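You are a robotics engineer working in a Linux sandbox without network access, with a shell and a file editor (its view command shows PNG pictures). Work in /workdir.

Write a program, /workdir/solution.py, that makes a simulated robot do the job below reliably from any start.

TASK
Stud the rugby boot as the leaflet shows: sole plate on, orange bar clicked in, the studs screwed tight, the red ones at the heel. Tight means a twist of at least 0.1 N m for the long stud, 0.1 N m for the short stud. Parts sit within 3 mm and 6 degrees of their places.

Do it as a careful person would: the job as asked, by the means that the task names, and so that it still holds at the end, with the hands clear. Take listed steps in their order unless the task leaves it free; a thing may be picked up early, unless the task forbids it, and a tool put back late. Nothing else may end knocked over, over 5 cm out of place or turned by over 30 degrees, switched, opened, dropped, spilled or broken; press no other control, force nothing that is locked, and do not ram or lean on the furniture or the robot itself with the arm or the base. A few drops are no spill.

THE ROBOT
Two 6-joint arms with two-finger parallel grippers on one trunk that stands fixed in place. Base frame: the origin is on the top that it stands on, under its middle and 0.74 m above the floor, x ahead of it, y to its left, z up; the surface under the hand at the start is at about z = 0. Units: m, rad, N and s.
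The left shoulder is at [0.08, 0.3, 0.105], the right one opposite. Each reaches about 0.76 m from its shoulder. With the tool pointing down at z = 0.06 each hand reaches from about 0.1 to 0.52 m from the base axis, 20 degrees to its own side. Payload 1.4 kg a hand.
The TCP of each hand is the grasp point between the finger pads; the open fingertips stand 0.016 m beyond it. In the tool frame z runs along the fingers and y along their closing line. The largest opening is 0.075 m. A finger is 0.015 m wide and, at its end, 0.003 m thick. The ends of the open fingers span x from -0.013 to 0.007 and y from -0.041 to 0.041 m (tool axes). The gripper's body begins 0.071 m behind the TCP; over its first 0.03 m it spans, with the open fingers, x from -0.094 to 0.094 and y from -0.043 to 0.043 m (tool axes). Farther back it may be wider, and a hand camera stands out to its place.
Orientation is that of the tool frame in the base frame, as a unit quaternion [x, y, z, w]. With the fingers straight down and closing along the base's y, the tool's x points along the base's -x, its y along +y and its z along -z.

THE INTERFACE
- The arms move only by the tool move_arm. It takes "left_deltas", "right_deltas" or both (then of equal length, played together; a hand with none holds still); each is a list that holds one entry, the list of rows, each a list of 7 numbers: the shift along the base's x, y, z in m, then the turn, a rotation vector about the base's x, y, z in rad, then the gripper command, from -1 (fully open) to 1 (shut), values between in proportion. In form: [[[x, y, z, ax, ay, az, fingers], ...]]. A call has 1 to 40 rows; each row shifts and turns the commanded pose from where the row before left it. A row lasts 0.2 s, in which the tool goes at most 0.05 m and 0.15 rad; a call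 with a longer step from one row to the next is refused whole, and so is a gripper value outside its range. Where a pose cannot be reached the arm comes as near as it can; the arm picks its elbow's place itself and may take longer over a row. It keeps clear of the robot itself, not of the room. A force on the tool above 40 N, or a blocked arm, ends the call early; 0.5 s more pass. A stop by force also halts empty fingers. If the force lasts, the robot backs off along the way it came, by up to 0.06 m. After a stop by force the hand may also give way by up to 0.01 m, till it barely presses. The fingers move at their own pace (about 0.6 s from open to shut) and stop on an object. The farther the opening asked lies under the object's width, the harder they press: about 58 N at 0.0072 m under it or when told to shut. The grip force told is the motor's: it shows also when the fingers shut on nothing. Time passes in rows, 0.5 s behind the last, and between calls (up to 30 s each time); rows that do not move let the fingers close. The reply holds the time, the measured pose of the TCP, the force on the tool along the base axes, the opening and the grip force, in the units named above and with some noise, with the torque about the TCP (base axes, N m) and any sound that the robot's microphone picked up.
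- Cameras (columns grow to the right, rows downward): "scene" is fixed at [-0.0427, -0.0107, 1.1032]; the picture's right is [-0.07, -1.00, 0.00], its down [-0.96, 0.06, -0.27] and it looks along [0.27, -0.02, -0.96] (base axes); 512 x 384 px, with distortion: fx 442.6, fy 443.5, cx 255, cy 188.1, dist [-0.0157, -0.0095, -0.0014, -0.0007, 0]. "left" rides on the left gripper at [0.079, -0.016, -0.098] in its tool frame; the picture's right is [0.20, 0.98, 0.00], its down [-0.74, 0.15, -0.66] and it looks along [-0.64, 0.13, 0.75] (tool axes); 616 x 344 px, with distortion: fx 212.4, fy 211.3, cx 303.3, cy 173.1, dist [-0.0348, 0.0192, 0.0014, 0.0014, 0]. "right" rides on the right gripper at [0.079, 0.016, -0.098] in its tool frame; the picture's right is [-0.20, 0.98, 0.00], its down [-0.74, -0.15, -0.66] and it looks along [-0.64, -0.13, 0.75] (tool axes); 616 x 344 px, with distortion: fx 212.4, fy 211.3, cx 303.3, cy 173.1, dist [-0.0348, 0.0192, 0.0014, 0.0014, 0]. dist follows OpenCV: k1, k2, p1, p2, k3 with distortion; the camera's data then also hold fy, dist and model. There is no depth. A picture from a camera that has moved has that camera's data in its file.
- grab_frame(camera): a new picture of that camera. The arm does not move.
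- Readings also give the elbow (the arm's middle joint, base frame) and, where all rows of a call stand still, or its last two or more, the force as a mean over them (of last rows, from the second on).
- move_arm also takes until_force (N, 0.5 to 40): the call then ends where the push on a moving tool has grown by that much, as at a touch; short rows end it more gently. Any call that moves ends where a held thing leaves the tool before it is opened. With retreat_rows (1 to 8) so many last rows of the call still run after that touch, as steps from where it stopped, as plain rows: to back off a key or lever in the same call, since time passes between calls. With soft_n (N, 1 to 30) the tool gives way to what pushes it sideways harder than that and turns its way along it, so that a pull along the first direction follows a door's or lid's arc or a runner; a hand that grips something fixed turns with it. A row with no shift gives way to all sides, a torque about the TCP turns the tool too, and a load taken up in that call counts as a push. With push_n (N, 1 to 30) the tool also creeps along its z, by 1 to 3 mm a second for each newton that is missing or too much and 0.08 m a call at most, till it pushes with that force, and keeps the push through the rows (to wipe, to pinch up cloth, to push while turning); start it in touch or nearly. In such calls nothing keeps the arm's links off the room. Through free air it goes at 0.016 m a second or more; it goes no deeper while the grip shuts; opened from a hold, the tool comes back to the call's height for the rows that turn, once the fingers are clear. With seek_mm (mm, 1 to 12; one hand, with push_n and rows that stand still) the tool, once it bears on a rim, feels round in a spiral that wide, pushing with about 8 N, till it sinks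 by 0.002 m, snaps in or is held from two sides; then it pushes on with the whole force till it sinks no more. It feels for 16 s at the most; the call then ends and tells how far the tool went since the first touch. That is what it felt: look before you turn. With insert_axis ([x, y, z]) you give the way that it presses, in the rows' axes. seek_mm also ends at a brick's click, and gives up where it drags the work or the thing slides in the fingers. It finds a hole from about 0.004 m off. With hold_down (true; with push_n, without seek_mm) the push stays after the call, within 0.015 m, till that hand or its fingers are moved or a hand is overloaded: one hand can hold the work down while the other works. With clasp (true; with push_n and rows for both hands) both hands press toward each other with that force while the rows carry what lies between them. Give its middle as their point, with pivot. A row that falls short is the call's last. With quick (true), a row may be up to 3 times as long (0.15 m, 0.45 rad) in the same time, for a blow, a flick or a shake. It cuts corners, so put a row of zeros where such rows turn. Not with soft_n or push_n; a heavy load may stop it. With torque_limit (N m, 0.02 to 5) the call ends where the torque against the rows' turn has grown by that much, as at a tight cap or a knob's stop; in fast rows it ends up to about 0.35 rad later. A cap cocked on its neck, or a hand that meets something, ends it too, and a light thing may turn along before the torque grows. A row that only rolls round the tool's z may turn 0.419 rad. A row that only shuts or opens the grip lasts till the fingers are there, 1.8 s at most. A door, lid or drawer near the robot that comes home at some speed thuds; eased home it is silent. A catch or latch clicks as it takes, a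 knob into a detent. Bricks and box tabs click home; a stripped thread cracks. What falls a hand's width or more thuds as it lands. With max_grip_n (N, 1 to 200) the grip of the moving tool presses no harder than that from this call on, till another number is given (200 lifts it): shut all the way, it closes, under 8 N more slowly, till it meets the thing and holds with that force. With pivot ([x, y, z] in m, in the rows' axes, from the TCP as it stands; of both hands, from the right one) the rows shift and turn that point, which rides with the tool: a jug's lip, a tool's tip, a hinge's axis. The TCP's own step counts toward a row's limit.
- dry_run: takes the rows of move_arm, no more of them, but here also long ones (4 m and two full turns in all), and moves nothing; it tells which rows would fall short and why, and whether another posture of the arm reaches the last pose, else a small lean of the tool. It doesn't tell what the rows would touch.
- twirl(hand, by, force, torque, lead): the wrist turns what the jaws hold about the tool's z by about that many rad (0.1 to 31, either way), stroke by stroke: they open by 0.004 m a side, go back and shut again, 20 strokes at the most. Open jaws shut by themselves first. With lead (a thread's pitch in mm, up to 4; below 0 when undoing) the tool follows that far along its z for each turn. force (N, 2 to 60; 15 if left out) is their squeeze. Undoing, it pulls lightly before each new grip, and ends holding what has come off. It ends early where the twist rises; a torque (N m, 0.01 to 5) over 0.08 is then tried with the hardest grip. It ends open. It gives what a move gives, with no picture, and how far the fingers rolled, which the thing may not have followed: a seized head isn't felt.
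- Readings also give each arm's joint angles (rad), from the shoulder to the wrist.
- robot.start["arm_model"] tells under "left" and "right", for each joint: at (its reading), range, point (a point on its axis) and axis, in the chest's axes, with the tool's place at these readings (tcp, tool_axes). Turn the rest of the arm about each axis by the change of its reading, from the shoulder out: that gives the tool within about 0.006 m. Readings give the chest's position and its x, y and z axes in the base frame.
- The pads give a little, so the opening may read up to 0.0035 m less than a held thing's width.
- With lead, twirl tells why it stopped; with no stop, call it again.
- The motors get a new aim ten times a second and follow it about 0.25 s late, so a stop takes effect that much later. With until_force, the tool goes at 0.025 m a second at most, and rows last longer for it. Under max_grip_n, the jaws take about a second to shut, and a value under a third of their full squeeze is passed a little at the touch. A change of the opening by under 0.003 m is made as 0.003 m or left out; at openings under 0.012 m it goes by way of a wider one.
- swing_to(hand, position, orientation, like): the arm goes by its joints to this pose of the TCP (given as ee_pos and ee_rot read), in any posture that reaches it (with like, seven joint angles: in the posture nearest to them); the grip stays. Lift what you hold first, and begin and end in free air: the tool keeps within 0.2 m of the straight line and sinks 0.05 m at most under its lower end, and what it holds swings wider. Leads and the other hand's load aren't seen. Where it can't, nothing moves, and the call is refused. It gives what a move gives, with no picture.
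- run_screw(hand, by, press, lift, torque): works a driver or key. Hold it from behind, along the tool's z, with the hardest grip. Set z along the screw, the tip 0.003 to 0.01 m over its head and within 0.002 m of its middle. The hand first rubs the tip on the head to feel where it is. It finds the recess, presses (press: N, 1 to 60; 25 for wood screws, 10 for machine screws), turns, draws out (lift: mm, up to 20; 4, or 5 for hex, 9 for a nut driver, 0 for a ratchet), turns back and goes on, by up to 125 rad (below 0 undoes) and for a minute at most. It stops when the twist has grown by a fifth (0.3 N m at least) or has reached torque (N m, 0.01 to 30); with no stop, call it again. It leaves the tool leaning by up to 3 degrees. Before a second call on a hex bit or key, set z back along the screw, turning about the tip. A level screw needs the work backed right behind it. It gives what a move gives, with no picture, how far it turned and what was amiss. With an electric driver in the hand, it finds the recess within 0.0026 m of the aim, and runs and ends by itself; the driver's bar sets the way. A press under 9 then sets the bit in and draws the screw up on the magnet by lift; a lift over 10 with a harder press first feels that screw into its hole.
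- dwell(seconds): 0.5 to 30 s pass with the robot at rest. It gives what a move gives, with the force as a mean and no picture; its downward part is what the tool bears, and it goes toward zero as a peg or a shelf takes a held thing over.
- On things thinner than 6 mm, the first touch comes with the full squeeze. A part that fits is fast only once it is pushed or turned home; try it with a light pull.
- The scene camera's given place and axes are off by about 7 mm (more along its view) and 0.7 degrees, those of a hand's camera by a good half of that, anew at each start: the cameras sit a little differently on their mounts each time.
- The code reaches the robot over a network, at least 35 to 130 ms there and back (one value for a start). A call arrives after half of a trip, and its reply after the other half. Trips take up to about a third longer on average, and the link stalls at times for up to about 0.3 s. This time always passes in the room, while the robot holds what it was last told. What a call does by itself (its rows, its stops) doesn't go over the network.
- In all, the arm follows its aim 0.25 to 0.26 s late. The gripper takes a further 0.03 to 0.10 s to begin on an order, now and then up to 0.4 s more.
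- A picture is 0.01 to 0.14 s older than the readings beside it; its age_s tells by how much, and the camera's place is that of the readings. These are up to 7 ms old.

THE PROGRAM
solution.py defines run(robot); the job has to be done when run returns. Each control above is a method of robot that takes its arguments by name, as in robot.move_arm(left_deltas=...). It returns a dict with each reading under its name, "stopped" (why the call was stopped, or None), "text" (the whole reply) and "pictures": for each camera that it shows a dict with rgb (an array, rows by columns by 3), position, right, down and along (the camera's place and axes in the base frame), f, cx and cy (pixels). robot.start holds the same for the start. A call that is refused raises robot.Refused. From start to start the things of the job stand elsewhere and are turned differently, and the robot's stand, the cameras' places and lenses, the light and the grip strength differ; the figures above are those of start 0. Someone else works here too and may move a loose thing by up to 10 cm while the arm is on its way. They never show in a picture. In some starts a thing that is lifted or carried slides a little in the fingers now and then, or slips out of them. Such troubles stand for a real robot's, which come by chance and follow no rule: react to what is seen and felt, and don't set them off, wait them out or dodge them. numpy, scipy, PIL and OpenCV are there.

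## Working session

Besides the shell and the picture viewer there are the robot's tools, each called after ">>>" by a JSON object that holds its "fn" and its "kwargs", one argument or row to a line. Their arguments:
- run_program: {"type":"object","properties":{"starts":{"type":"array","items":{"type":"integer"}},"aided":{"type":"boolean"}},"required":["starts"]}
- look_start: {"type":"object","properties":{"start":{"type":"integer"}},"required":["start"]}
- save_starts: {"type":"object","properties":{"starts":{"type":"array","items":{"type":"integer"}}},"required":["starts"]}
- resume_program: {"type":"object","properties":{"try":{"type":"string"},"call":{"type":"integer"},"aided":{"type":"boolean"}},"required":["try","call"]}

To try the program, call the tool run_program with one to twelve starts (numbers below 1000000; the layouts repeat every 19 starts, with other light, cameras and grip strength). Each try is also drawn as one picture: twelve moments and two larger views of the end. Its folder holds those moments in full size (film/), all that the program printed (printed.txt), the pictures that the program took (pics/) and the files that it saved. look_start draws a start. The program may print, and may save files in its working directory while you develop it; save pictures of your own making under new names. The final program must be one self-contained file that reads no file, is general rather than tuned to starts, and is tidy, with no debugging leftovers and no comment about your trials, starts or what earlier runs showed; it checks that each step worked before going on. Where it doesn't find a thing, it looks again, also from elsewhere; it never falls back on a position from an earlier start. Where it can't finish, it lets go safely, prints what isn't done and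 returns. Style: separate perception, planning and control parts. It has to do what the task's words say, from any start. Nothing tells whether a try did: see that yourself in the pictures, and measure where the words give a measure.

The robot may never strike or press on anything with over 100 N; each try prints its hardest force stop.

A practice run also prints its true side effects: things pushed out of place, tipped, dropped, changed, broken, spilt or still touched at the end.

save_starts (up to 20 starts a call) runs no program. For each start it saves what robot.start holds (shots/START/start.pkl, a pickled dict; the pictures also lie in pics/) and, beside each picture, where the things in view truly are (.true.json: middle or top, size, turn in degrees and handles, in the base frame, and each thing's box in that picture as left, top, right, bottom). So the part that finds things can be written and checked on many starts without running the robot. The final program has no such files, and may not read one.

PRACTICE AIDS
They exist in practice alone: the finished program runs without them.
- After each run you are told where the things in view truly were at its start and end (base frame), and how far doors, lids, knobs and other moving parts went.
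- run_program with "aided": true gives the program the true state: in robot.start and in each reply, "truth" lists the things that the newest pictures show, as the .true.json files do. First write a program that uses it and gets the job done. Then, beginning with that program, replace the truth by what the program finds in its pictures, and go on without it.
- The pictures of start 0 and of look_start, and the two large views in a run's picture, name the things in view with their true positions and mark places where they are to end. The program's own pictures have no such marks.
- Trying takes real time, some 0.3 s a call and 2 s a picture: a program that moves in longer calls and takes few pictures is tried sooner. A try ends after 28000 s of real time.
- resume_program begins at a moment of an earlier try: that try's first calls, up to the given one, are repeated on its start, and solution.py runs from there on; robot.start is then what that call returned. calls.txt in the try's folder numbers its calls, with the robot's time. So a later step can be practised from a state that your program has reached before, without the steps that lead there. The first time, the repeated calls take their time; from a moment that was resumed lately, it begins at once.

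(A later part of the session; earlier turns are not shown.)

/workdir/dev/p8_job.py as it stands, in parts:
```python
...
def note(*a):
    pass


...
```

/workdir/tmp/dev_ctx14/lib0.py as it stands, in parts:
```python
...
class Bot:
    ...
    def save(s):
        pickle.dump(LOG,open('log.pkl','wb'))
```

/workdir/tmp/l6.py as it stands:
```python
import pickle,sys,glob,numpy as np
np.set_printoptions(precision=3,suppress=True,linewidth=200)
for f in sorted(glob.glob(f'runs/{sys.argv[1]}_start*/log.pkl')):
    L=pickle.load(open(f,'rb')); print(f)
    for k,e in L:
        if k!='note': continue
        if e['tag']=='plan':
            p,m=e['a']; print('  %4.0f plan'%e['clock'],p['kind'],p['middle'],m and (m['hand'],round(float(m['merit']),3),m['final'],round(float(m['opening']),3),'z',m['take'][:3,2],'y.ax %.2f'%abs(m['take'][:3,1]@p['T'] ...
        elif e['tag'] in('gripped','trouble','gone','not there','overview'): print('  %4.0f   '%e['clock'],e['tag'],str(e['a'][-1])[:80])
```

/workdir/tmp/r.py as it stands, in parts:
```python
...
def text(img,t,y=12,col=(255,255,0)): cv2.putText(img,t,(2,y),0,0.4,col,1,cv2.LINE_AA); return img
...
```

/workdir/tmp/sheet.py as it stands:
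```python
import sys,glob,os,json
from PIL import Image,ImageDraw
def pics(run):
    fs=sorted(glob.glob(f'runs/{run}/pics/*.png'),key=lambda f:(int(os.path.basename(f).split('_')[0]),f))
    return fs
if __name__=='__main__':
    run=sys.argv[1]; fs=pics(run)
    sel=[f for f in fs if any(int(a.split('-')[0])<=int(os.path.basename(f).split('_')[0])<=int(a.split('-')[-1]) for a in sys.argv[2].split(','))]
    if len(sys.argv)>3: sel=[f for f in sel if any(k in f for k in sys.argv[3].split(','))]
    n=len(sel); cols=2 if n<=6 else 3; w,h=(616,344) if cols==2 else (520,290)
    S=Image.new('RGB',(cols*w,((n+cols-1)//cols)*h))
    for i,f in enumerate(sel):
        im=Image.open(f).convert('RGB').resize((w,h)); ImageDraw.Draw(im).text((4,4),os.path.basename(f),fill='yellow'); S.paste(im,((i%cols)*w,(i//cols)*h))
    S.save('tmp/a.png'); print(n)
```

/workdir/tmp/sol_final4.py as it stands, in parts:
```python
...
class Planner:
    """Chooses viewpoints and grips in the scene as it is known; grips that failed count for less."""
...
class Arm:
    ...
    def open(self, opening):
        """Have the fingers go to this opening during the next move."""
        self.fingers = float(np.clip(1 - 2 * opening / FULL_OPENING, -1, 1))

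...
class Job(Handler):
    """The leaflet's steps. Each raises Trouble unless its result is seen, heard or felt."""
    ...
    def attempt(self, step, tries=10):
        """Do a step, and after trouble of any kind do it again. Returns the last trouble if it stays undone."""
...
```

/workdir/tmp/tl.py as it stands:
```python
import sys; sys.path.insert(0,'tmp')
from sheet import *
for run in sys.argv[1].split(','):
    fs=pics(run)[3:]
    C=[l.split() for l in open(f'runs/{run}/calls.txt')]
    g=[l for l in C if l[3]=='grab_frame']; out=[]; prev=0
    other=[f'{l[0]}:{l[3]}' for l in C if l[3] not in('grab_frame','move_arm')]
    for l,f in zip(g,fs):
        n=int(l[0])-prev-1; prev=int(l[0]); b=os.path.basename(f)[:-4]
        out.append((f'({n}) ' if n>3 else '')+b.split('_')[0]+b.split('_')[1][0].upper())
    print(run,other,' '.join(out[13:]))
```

View /workdir/runs/067_start233/film.png

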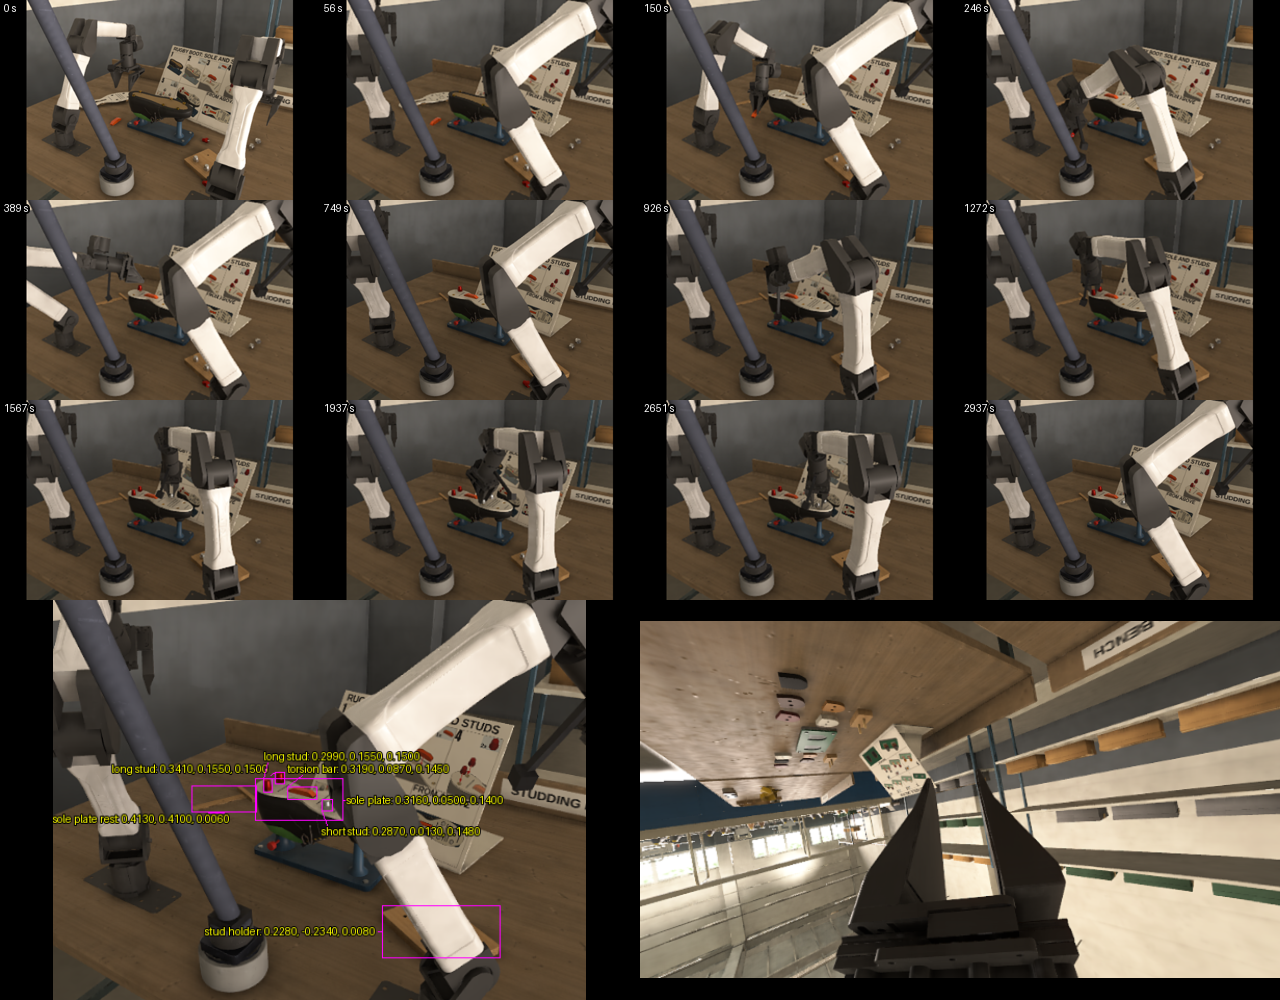

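```bash
cd /workdir && python - <<'E'
import sys; sys.path.insert(0,'tmp')
from sheet import *
S=Image.new('RGB',(1232,344*3))
for r,n in enumerate((233,238,241)):
    fs=pics(f'067_start{n}')
    for c,f in enumerate((fs[-2],fs[-1])):
        im=Image.open(f).convert('RGB'); ImageDraw.Draw(im).text((4,4),f'{n} '+os.path.basename(f),fill='yellow'); S.paste(im,(c*616,r*344))
S.save('tmp/a.png')
E
python tmp/tl.py 067_start233,067_start235,067_start238,067_start241,067_start239,067_start240 | cut -c1-1500
```

```text
067_start233 [] 042L 045L 049L (8) 060L (10) 073L 076L 080L (10) 093L 095L 099L (6) 107L 109L (20) 133R 136R (10) 149R 151R 156L (6) 164L 166L (27) 196L 198L (54) 257L (88) 356R (4) 362L (6) 369S 371L 373L 375L 377L 380R 382R 384R 387R 390R 393R (12) 406R 409R 412R (8) 421R 423R (16) 441R 443R (19) 463R 465R (37) 504R (123) 635R 638R (10) 649R 652R 655R (7) 663R 665R (12) 678R 680R (32) 714R (83) 801R 804R (11) 817R 819R 822R (6) 829R 831R (14) 846R (81) 931R 934R (7) 942R 944R (12) 957R (97) 1058R 1061R (13) 1075R 1077R (23) 1101R
067_start235 [] 042L 046L (10) 060S 062L 065L 067L 070L 074R 076R 078R 081R 085L 089L (14) 105L 108L 110L 114L (12) 128S 130L 132L 134L 137L 140R 142R 145R 147R 151L 153L 156L (8) 166L (10) 178L 180S 182L 184L 186L 189L 192R 194R 196R 199R 202L 205L (6) 213L 215L (17) 234L 238L (10) 249L 251L 255L (8) 264L 266L (11) 279L 281L 283L 286L 289L (6) 296L 298L (12) 312L (79) 400S 402L 404L 406L 408L 411R 413R 415R 417R 421L 424L (11) 436L 438L 442L (7) 450L 452L (11) 464L 466L (17) 485L (79) 570L 573L (10) 584L 586L 590L (6) 597L 599L (16) 617L (81) 702L 704L 709L (6) 716L 718L (12) 731L 733L (21) 755L (84) 843R 846R (7) 854R 856R (17) 875R 877R (56) 934R 936R (57) 995R (4) 1000R 1003R (6) 1010R 1012R (13) 1026R (85) 1115S 1117L 1119L 1121L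 1123L 1126R 1128R 1130R 1132R 1135R (4) 1140L (8) 1149L 1151L (12) 1164L
067_start238 [] 042L 045L 049L (7) 059L (14) 077L 080L 083L (6) 092L 094L (17) 115L 120R (6) 128R 131R (20) 154R (89) 258R 261R (6) 269R 271R (14) 287R (99) 395R 398R (11) 411R 413R 416R 418R (6) 425R 427R (12) 440R (83) 529R (4) 535L (9) 545L 547L 550L (6) 557L 559L (11) 571L 573L (27) 602L (89) 696L 700R (11) 712R 714R 717R (6) 724R 726R (12) 740R (109) 853R 856R (11) 868R 870R (13) 885R
067_start241 [] 043L 045L 050L (7) 060L (10) 073L 075L 079L (6) 087L 090L (19) 113R 117R (11) 130R 132R 136L (6) 144L 146L (17) 166L (82) 262R 266R (10) 277R 279R 282R (8) 292R 294R (13) 309R (79) 395R 399L (7) 408L 410L (14) 425L (77) 508L 512R (6) 520R 522R (16) 539R (83) 627R 630R (10) 641R 643R 646R (8) 655R 657R (13) 672R (93) 769R 772R (10) 783R 785R 788R (6) 795R 797R (14) 813R
067_start239 [] 042L 045L 049L (7) 059L (10) 072L 074L 078L (12) 093L 096L 100L (7) 109L 111L (16) 130R 134R (10) 146R 149R 152L (6) 160L 162L (13) 178L (86) 278R 281R (11) 293R 295R 299R (6) 306R 308R (22) 332L (92) 432R 436R 438R (6) 445R 447R (12) 460R (93) 559R 562L (12) 576L 578L 582R (5) 588R 590R (55) 647R 649R (61) 712R (81) 797R 801L (6) 808L 810L (14) 825L (83) 912L 915L (6) 922L 924L (14) 940L
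067_start240 [] 042L 046L (12) 062L 065L 069R 072R (12) 088S 090L 092L 095L 097L 101R 103R 106R 108R 112L 116R 119R (15) 137L 139S 141L 143L 145L 148L 151R 153R 155R 158R 161L 165R 168R (10) 180R (6) 187R 189R 193R (10) 205R 207R 210R (6) 218R 220R (16) 238R 241R (9) 252R 254R 259L (8) 268L 270L (14) 286L (86) 380R 384R (6) 391R 393R (13) 408R (95) 509R 513R (10) 524R 526R 529R (7) 537R 539R (11) 551R (85) 642R 645R (10) 656R 658R 661R 663R (7) 671R 673R (13) 688R (81) 773R 776R (12) 789R 791R 794R 796R (7) 804R 806R (13) 820R (89) 913R 916R (11) 929R 931R (13) 945R
```

View /workdir/tmp/a.png

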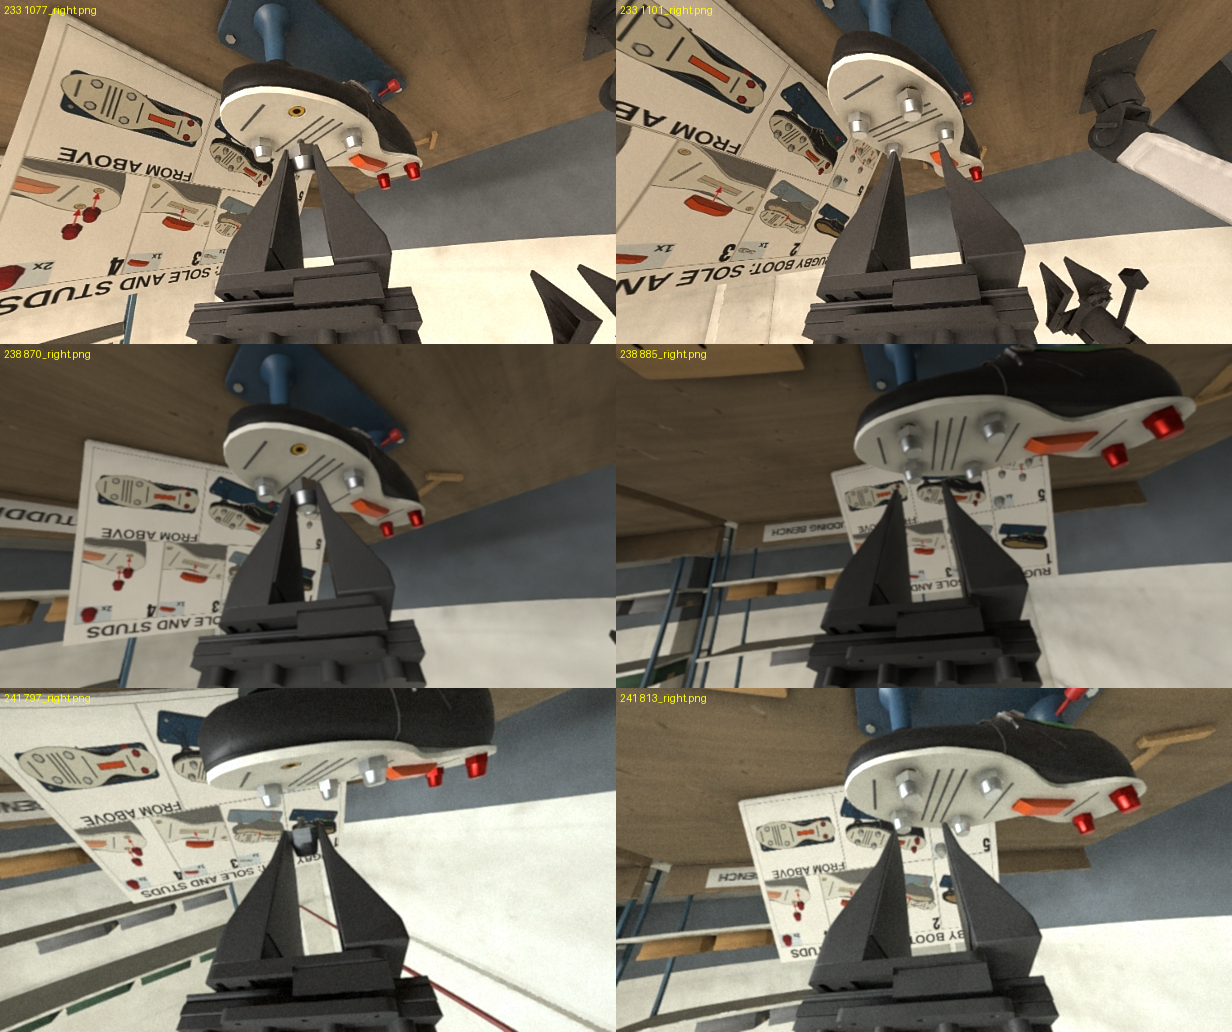

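```bash
cd /workdir && python - <<'E'
for n in range(233,245):
    C=[l.split() for l in open(f'runs/067_start{n}/calls.txt')]
    runs=[];k=0
    for l in C:
        if l[3]=='grab_frame':
            runs.append(k);k=0
        else: k+=1
    runs.append(k)
    print(n,'long move runs',[r for r in runs if r>66],'other calls',sorted({l[3] for l in C}-{'grab_frame','move_arm'}))
E
python tmp/sheet.py 067_start235 42,46,85,89,105,108,110,114,151,153,156,166,178,202,205; cp tmp/a.png tmp/b.png; python tmp/sheet.py 067_start240 42,46,62,65,69,72,112,116,119,137,161,165,168,180,187
```

```text
233 long move runs [88, 123, 83, 81, 97, 79] other calls []
234 long move runs [80, 145, 79, 79, 81, 77] other calls []
235 long move runs [79, 79, 81, 84, 85, 85] other calls []
236 long move runs [77, 79, 81, 78, 79, 79] other calls []
237 long move runs [84, 87, 82, 79, 77, 83] other calls []
238 long move runs [89, 99, 83, 89, 109, 81] other calls []
239 long move runs [86, 92, 93, 81, 83, 105] other calls []
240 long move runs [86, 95, 85, 81, 89, 81] other calls []
241 long move runs [82, 79, 77, 83, 93, 79] other calls []
242 long move runs [89, 85, 79, 77, 79, 79] other calls []
243 long move runs [78, 82, 79, 95, 101, 79] other calls []
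244 long move runs [84, 85, 87, 79, 83, 85] other calls []
15
15
```

View /workdir/tmp/b.png

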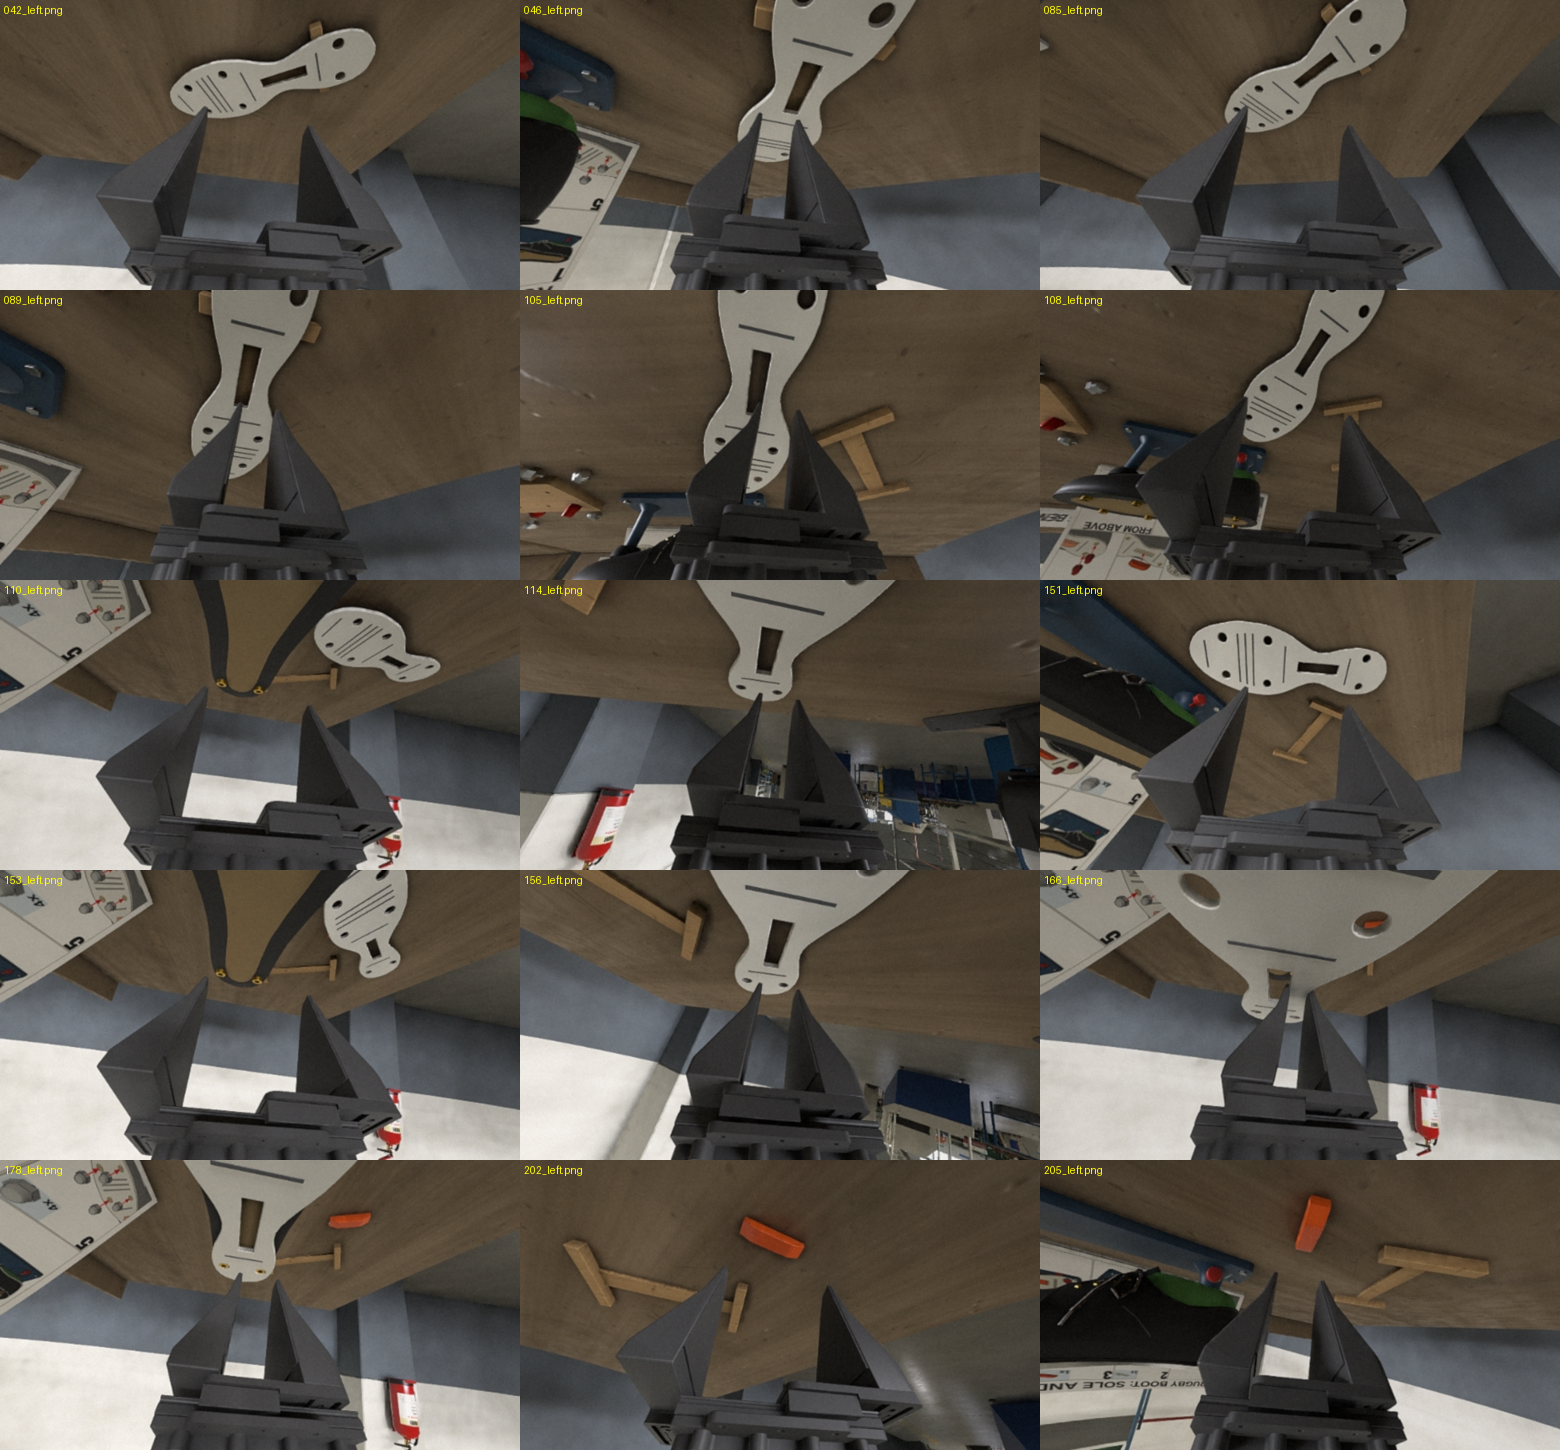

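View /workdir/tmp/a.png

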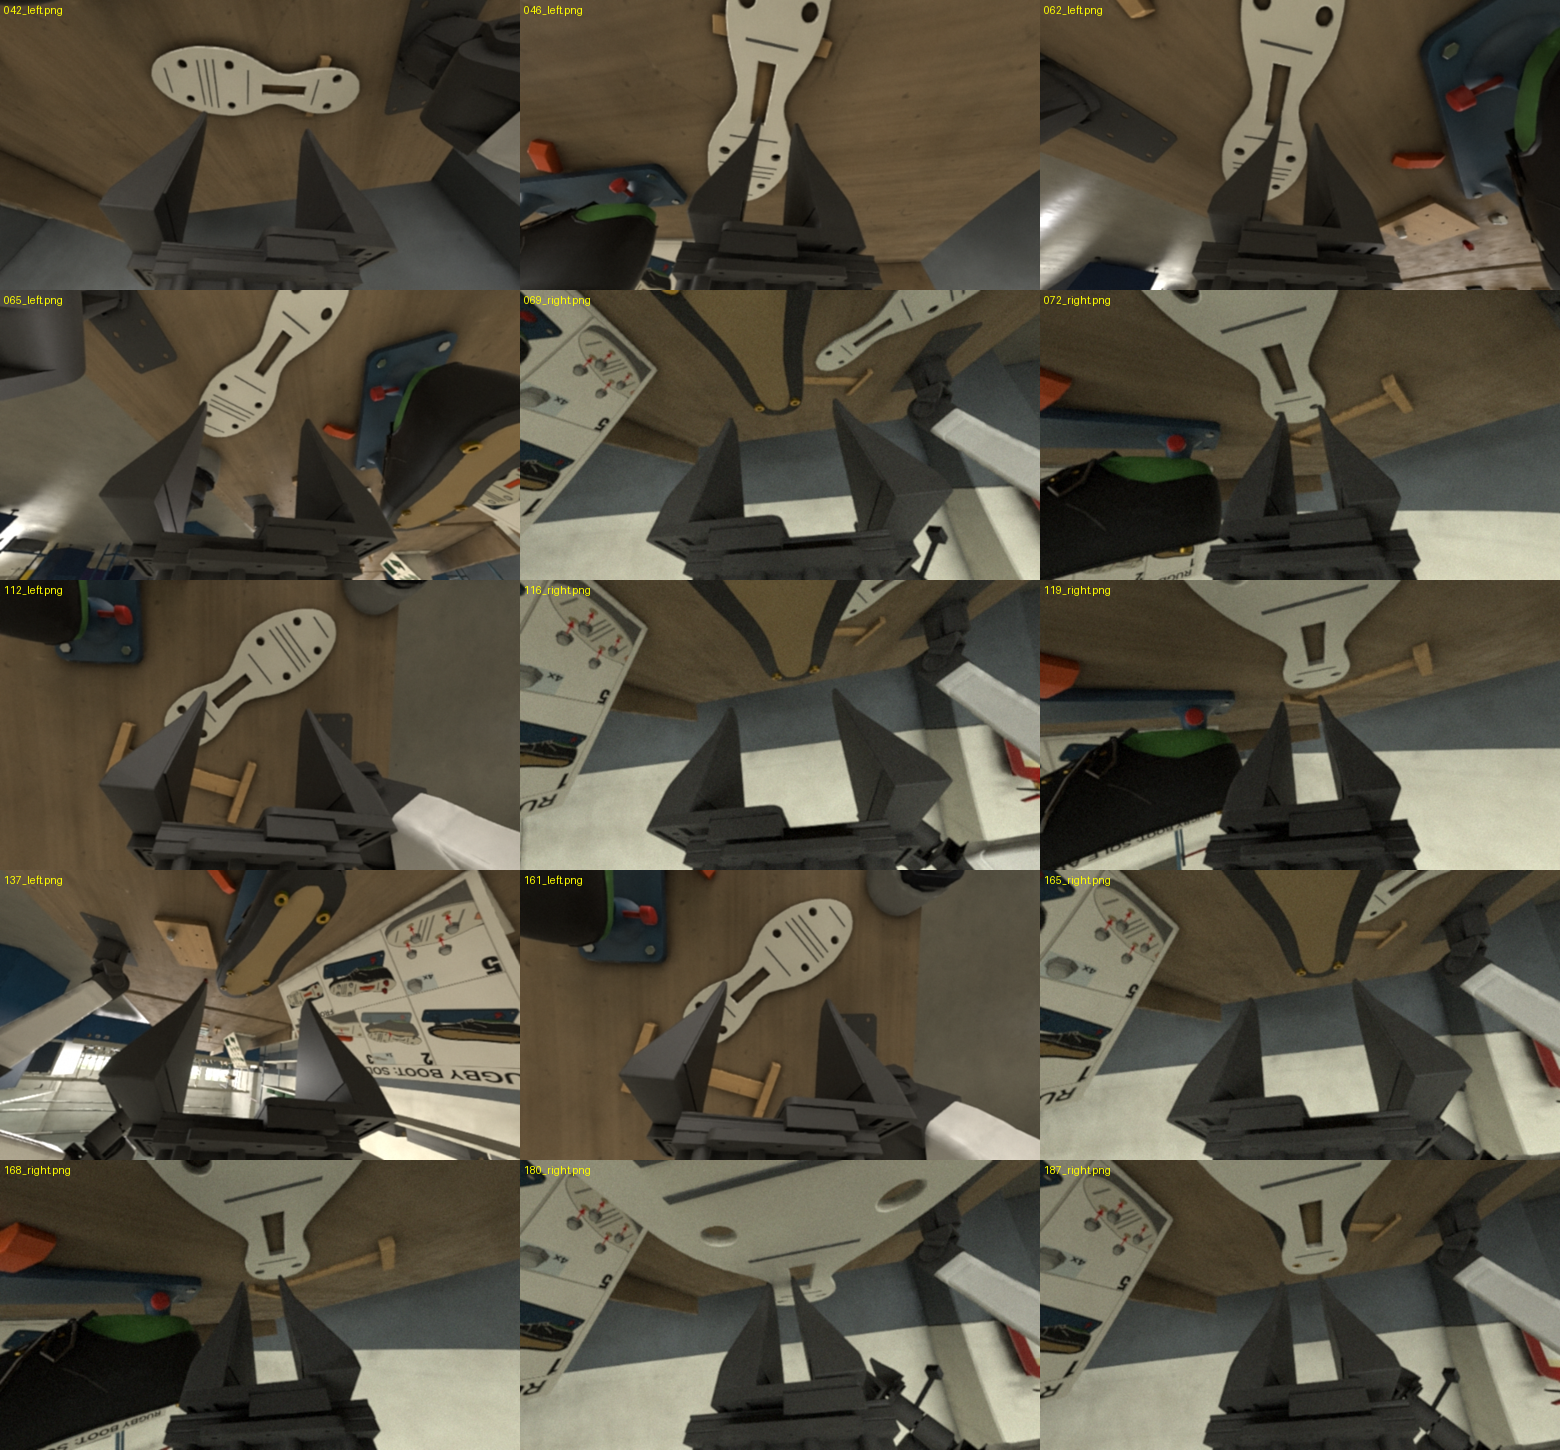

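```bash
cd /workdir && cat > dev/y13.py <<'E'

# only the survey and the plate; logs the known spots with each plan
_nm=Planner.next_move
def next_move(s,part,seat):
    note('spots',{k:np.round(v,3).tolist() for k,v in s.scene.spots.items()},{k:np.round(v,3).tolist() for k,v in s.scene.hints.items()})
    return _nm(s,part,seat)
Planner.next_move=next_move
def work(robot):
    job=Job(robot); job.attempt(job.survey)
    print('result',job.attempt(job.fit_plate))
    job.attempt(job.park)
E
./mk dev/y13.py; cat dev/p4b_spots.py | sed -n 95,170p
```

```text
    i, k = np.unravel_index(evidence.argmax(), evidence.shape)
    rest = rests[i][0]
    middle = np.r_[point[:2], ground + apply(rest, piece.middle)[2]]
    ray = view.camera[:3, :3] @ view.rays(view.pixels(middle) + shifts[scores[i, k].argmax()])[0]
    place = flat_pose(*(eye + ray * (middle[2] - eye[2]) / ray[2])[:2], yaws[k], ground)
    spread = (0.002, 0.002, 0.0003, 0.01, 0.01, 0.08)
    fit = track(view, Placed(piece.model, rest), to_camera @ place, spread, (2, 1.5, 1.5))
    return Part(kind, view.camera @ fit.M @ rest, ground, scores[i, k].max(), evidence)


def ramp(value, low, high):
    return np.clip((value - low) / (high - low), 0, 1)


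def tints(rgb, seen):
    """How red, how grey and how orange each cell of a plan view is against the table round it."""
    r, g, b = np.moveaxis(np.log(rgb + 6), -1, 0)
    shades = np.dstack([r - g, g - b, g / 2])
    shades -= np.median(shades[seen], axis=0)
    coded = np.clip(128 + 150 * shades * seen[..., None], 0, 255).astype(np.uint8)
    ruddy, yellow, bright = np.moveaxis(shades - (cv2.medianBlur(coded, 25) - 128.0) / 150, -1, 0)
    strong, orange = ramp(ruddy, 0.25, 0.5), ramp(yellow - 0.15 * ruddy, 0, 0.12)
    grey = 0.6 * ramp(-ruddy - yellow, 0.04, 0.25) * ramp(bright, -0.2, 0)
    return np.dstack([strong * (1 - orange), grey, strong * orange])


def plan_grid(area, cell=0.0025):
    xs, ys = (np.arange(low, high, cell) for low, high in area)
    return np.stack(np.meshgrid(xs, ys, [0.0], indexing="ij"), axis=-1)[:, :, 0]


def find_spots(views, points):
    """For each kind of small part, the grid points where its colour shows and how clearly, the clearest first."""
    colours, sight = np.zeros(points.shape), np.zeros(points.shape[:2])
    for view in views:
        pixels, way = view.pixels(points), view.camera[:3, 3] - points
        sharpness = np.minimum((view.focal[0] * 0.0025 * way[..., 2] / norm(way) ** 2) ** 2, 4)
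        seen = view.sees(pixels) & (sharpness > 0.2)
        if seen.sum() > 500:
            colours += (seen * sharpness)[..., None] * tints(view.sample(view.rgb, pixels), seen)
            sight += seen * sharpness
    red, grey, orange = np.moveaxis(colours / (sight[..., None] + 0.3), -1, 0)
    spots = {}
    for kind, colour, rivals, size in (("long", red, orange, 2), ("short", grey, 0.15 * (sight < 0.13), 2),
                                       ("bar", orange, 0, 4)):
        near = cv2.GaussianBlur(colour, (0, 0), size)
        clear = near - 2 * cv2.GaussianBlur(colour + rivals, (0, 0), 4 * size)
        peaks = np.argwhere((near == cv2.dilate(near, np.ones((4 * size + 1,) * 2))) & (clear > 0.07))
        spots[kind] = sorted(((points[i, j], clear[i, j]) for i, j in peaks), key=lambda spot: -spot[1])
    return spots


def blemish(view, T, kind, taken):
    """Where a loose part shows most clearly on the plate in pose T, which has fittings in the places `taken`, and
    how clearly. A grey stud has the plate's colour, so it is told by being rough once the grooves are filled in."""
    points = plan_grid(((-0.15, 0.15), (-0.06, 0.055)), MM)
    outline = np.round((PLATE_OUTLINE - points[0, 0, :2]) / MM).astype(np.int32)[:, ::-1]
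    pixels, inside = view.pixels(apply(T, points)), cv2.fillPoly(np.zeros(points.shape[:2], np.uint8), [outline], 1)
    seen = cv2.erode(inside * view.sees(pixels), np.ones((7, 7))) > 0
    red, green, _ = np.moveaxis(np.log(view.sample(view.rgb, pixels) + 6), -1, 0)
    if kind == "short":
        shade = cv2.GaussianBlur(cv2.morphologyEx(green, cv2.MORPH_CLOSE, np.ones((7, 1))), (0, 0), 0.8)
        marks = ramp(np.hypot(*np.gradient(shade)), 0.015, 0.055)
        seen &= abs(points - SLOT)[..., 0] > SLOT_HALF[0] + 0.006
        for place, radius in [(hole, 0.008) for hole in HOLES] + [(place, 0.017) for place in taken]:
            seen &= norm(points - place) > radius
    else:
        marks = ramp(red - green, 0.45, 0.7)
    clear = cv2.GaussianBlur(marks * seen, (0, 0), 9) / (cv2.GaussianBlur(1.0 * seen, (0, 0), 9) + 0.3)
    point = points[np.unravel_index(clear.argmax(), clear.shape)]
    for _ in range(3):
        near = marks * seen * (norm(points - point) < PIECES[kind].radius + 0.009) + 1e-9
        point = (points * near[..., None]).sum((0, 1)) / near.sum()
    sight = apply(inv(T), view.camera[:3, 3]) - point
    return apply(T, point + 0.007 * sight / sight[2]), clear.max()
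```

>>> {"fn": "run_program", "kwargs": {
  "starts": [235,240,7,26,12,31],
  "aided": true
}}

```text
start 235: the program ran to its end; ended at 174 s after 78 calls; force stops 0; side effects: none; picture: runs/068_start235/film.png
truly, at the start (base frame, m): sole plate middle [0.512, 0.452, 0.015], turned -15.0 degrees; torsion bar middle [0.382, 0.372, 0.007], turned 158.0 degrees; long stud middle [0.226, 0.018, 0.022], turned -135.0 degrees; long stud middle [0.168, -0.101, 0.009], turned 126.0 degrees; short stud middle [0.221, 0.143, 0.009], turned 73.0 degrees; short stud middle [0.167, 0.106, 0.009], turned -176.0 degrees; short stud middle [0.259, -0.049, 0.009], turned -148.0 degrees; short stud middle [0.156, -0.221, 0.009], turned -43.0 degrees; sole plate rest middle [0.513, 0.456, 0.006], turned -15.0 degrees; leaflet middle [0.551, -0.039, 0.133], turned -138.0 degrees; stud holder middle [0.169, 0.0, 0.008], turned -135.0 degrees
truly, at the end (base frame, m): sole plate middle [0.401, 0.165, 0.14], turned -135.0 degrees; torsion bar middle [0.385, 0.373, 0.007], turned 157.0 degrees; long stud middle [0.226, 0.018, 0.022], turned -135.0 degrees; long stud middle [0.168, -0.101, 0.009], turned 126.0 degrees; short stud middle [0.221, 0.143, 0.009], turned 73.0 degrees; short stud middle [0.167, 0.106, 0.009], turned -176.0 degrees; short stud middle [0.259, -0.049, 0.009], turned -148.0 degrees; short stud middle [0.156, -0.221, 0.009], turned -43.0 degrees; sole plate rest middle [0.513, 0.456, 0.006], turned -15.0 degrees
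result None

start 240: the program ran to its end; ended at 187 s after 78 calls; force stops 0; side effects: none; picture: runs/068_start240/film.png
truly, at the start (base frame, m): sole plate middle [0.278, 0.281, 0.015], turned -20.0 degrees; torsion bar middle [0.291, 0.002, 0.007], turned 143.0 degrees; long stud middle [0.467, -0.267, 0.009], turned -88.0 degrees; long stud middle [0.306, -0.369, 0.009], turned 95.0 degrees; short stud middle [0.215, -0.154, 0.02], turned -73.0 degrees; short stud middle [0.363, -0.25, 0.009], turned 166.0 degrees; short stud middle [0.41, -0.28, 0.009], turned 134.0 degrees; short stud middle [0.465, -0.311, 0.009], turned 135.0 degrees; sole plate rest middle [0.279, 0.284, 0.006], turned -20.0 degrees; stud holder middle [0.256, -0.196, 0.008], turned -73.0 degrees; leaflet middle [0.656, -0.077, 0.133], turned -98.0 degrees
truly, at the end (base frame, m): sole plate middle [0.366, 0.0, 0.14], turned -90.0 degrees; torsion bar middle [0.291, 0.002, 0.007], turned 143.0 degrees; long stud middle [0.467, -0.267, 0.009], turned -88.0 degrees; long stud middle [0.306, -0.369, 0.009], turned 95.0 degrees; short stud middle [0.215, -0.154, 0.02], turned -73.0 degrees; short stud middle [0.363, -0.25, 0.009], turned 166.0 degrees; short stud middle [0.41, -0.28, 0.009], turned 134.0 degrees; short stud middle [0.465, -0.311, 0.009], turned 135.0 degrees; sole plate rest middle [0.279, 0.284, 0.006], turned -20.0 degrees; stud holder middle [0.256, -0.196, 0.008], turned -73.0 degrees
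result None

start 7: the program ran to its end; ended at 169 s after 75 calls; force stops 0; side effects: none; picture: runs/068_start7/film.png
truly, at the start (base frame, m): sole plate middle [0.512, 0.452, 0.015], turned -15.0 degrees; torsion bar middle [0.382, 0.372, 0.007], turned 158.0 degrees; long stud middle [0.168, -0.101, 0.009], turned 126.0 degrees; short stud middle [0.221, 0.143, 0.009], turned 73.0 degrees; short stud middle [0.167, 0.106, 0.009], turned -176.0 degrees; short stud middle [0.259, -0.049, 0.009], turned -148.0 degrees; short stud middle [0.156, -0.221, 0.009], turned -43.0 degrees; sole plate rest middle [0.513, 0.456, 0.006], turned -15.0 degrees; leaflet middle [0.551, -0.039, 0.133], turned -138.0 degrees; stud holder middle [0.169, 0.0, 0.008], turned -135.0 degrees
truly, at the end (base frame, m): sole plate middle [0.401, 0.165, 0.14], turned -135.0 degrees; torsion bar middle [0.385, 0.372, 0.007], turned 158.0 degrees; long stud middle [0.168, -0.101, 0.009], turned 126.0 degrees; short stud middle [0.221, 0.143, 0.009], turned 73.0 degrees; short stud middle [0.167, 0.106, 0.009], turned -176.0 degrees; short stud middle [0.259, -0.049, 0.009], turned -148.0 degrees; short stud middle [0.156, -0.221, 0.009], turned -43.0 degrees; sole plate rest middle [0.513, 0.456, 0.006], turned -15.0 degrees
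result None

start 26: the program ran to its end; ended at 162 s after 77 calls; force stops 0; side effects: none; picture: runs/068_start26/film.png
truly, at the start (base frame, m): sole plate middle [0.512, 0.452, 0.015], turned -15.0 degrees; torsion bar middle [0.382, 0.372, 0.007], turned 158.0 degrees; long stud middle [0.226, 0.018, 0.022], turned -135.0 degrees; long stud middle [0.168, -0.101, 0.009], turned 126.0 degrees; short stud middle [0.221, 0.143, 0.009], turned 73.0 degrees; short stud middle [0.167, 0.106, 0.009], turned -176.0 degrees; short stud middle [0.259, -0.049, 0.009], turned -148.0 degrees; short stud middle [0.156, -0.221, 0.009], turned -43.0 degrees; sole plate rest middle [0.513, 0.456, 0.006], turned -15.0 degrees; leaflet middle [0.551, -0.039, 0.133], turned -138.0 degrees; stud holder middle [0.169, 0.0, 0.008], turned -135.0 degrees
truly, at the end (base frame, m): sole plate middle [0.401, 0.165, 0.14], turned -135.0 degrees; torsion bar middle [0.384, 0.372, 0.007], turned 158.0 degrees; long stud middle [0.226, 0.018, 0.022], turned -135.0 degrees; long stud middle [0.168, -0.101, 0.009], turned 126.0 degrees; short stud middle [0.221, 0.143, 0.009], turned 73.0 degrees; short stud middle [0.167, 0.106, 0.009], turned -176.0 degrees; short stud middle [0.259, -0.049, 0.009], turned -148.0 degrees; short stud middle [0.156, -0.221, 0.009], turned -43.0 degrees; sole plate rest middle [0.513, 0.456, 0.006], turned -15.0 degrees
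result None

start 12: the program ran to its end; ended at 189 s after 79 calls; force stops 0; side effects: none; picture: runs/068_start12/film.png
truly, at the start (base frame, m): sole plate middle [0.278, 0.281, 0.015], turned -20.0 degrees; torsion bar middle [0.291, 0.002, 0.007], turned 143.0 degrees; long stud middle [0.467, -0.267, 0.009], turned -88.0 degrees; long stud middle [0.306, -0.369, 0.009], turned 95.0 degrees; short stud middle [0.215, -0.154, 0.02], turned -73.0 degrees; short stud middle [0.363, -0.25, 0.009], turned 166.0 degrees; short stud middle [0.41, -0.28, 0.009], turned 134.0 degrees; short stud middle [0.465, -0.311, 0.009], turned 135.0 degrees; sole plate rest middle [0.279, 0.284, 0.006], turned -20.0 degrees; stud holder middle [0.256, -0.196, 0.008], turned -73.0 degrees; leaflet middle [0.656, -0.077, 0.133], turned -98.0 degrees
truly, at the end (base frame, m): sole plate middle [0.366, 0.0, 0.14], turned -90.0 degrees; torsion bar middle [0.291, 0.002, 0.007], turned 143.0 degrees; long stud middle [0.467, -0.267, 0.009], turned -88.0 degrees; long stud middle [0.306, -0.369, 0.009], turned 95.0 degrees; short stud middle [0.215, -0.154, 0.02], turned -73.0 degrees; short stud middle [0.363, -0.25, 0.009], turned 166.0 degrees; short stud middle [0.41, -0.28, 0.009], turned 134.0 degrees; short stud middle [0.465, -0.311, 0.009], turned 135.0 degrees; sole plate rest middle [0.279, 0.284, 0.006], turned -20.0 degrees; stud holder middle [0.256, -0.196, 0.008], turned -73.0 degrees
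result None

start 31: the program ran to its end; ended at 177 s after 76 calls; force stops 0; side effects: none; picture: runs/068_start31/film.png
truly, at the start (base frame, m): sole plate middle [0.278, 0.281, 0.015], turned -20.0 degrees; long stud middle [0.467, -0.267, 0.009], turned -88.0 degrees; long stud middle [0.306, -0.369, 0.009], turned 95.0 degrees; short stud middle [0.363, -0.25, 0.009], turned 166.0 degrees; short stud middle [0.41, -0.28, 0.009], turned 134.0 degrees; short stud middle [0.465, -0.311, 0.009], turned 135.0 degrees; sole plate rest middle [0.279, 0.284, 0.006], turned -20.0 degrees; stud holder middle [0.256, -0.196, 0.008], turned -73.0 degrees; leaflet middle [0.656, -0.077, 0.133], turned -98.0 degrees
truly, at the end (base frame, m): sole plate middle [0.366, 0.0, 0.14], turned -90.0 degrees; torsion bar middle [0.291, 0.002, 0.007], turned 143.0 degrees; long stud middle [0.467, -0.267, 0.009], turned -88.0 degrees; long stud middle [0.306, -0.369, 0.009], turned 95.0 degrees; short stud middle [0.363, -0.25, 0.009], turned 166.0 degrees; short stud middle [0.41, -0.28, 0.009], turned 134.0 degrees; short stud middle [0.465, -0.311, 0.009], turned 135.0 degrees; sole plate rest middle [0.279, 0.284, 0.006], turned -20.0 degrees; stud holder middle [0.256, -0.196, 0.008], turned -73.0 degrees
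result None
```

```bash
cd /workdir && cp tmp/sol_final4.py solution.py && python tmp/lint.py; wc -l solution.py; python tmp/l6.py 068 | head -80
```

```text
unused def run
unused arg camera q
unused arg camera lag
unused arg seen_from eye
undefined set()
long []
2562 solution.py
runs/068_start12/log.pkl
    87 plan plate [0.284 0.281 0.017] ('left', 0.276, False, 0.025, 'z', array([-0.002,  0.   , -1.   ]), 'y.ax 0.00')
   115    gripped 0.0147
   133 plan plate [0.2   0.145 0.004] ('right', 1.215, True, 0.025, 'z', array([ 0.388,  0.31 , -0.868]), 'y.ax 0.00')
   159    gripped 0.0138
runs/068_start235/log.pkl
    88 plan plate [0.509 0.455 0.017] ('left', 0.27, False, 0.025, 'z', array([ 0.41 , -0.109, -0.906]), 'y.ax 0.00')
   104    gripped 0.0137
   118 plan plate [0.341 0.424 0.017] ('left', 1.4, True, 0.025, 'z', array([-0.246,  0.459, -0.854]), 'y.ax 0.00')
   136    gripped 0.014
runs/068_start240/log.pkl
    84 plan plate [0.281 0.283 0.017] ('left', 0.276, False, 0.025, 'z', array([-0.002,  0.002, -1.   ]), 'y.ax 0.00')
   113    gripped 0.0145
   130 plan plate [0.179 0.145 0.004] ('right', 1.213, True, 0.025, 'z', array([ 0.316,  0.387, -0.866]), 'y.ax 0.00')
   157    gripped 0.0143
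runs/068_start26/log.pkl
    88 plan plate [0.511 0.453 0.017] ('left', 0.273, False, 0.025, 'z', array([ 0.407, -0.11 , -0.907]), 'y.ax 0.00')
   108    gripped 0.0137
   121 plan plate [0.359 0.4   0.017] ('left', 1.41, True, 0.025, 'z', array([-0.148,  0.493, -0.857]), 'y.ax 0.00')
   137    gripped 0.0139
runs/068_start31/log.pkl
    83 plan plate [0.283 0.281 0.017] ('left', 0.276, False, 0.025, 'z', array([-0.001, -0.   , -1.   ]), 'y.ax 0.00')
   112    gripped 0.0145
   129 plan plate [0.178 0.143 0.004] ('right', 1.211, True, 0.025, 'z', array([ 0.315,  0.388, -0.866]), 'y.ax 0.00')
   154    gripped 0.0143
runs/068_start7/log.pkl
    91 plan plate [0.511 0.454 0.017] ('left', 0.272, False, 0.025, 'z', array([ 0.409, -0.111, -0.906]), 'y.ax 0.00')
   111    gripped 0.0136
   125 plan plate [0.358 0.403 0.017] ('left', 1.408, True, 0.025, 'z', array([-0.145,  0.495, -0.856]), 'y.ax 0.00')
   142    gripped 0.0139
```

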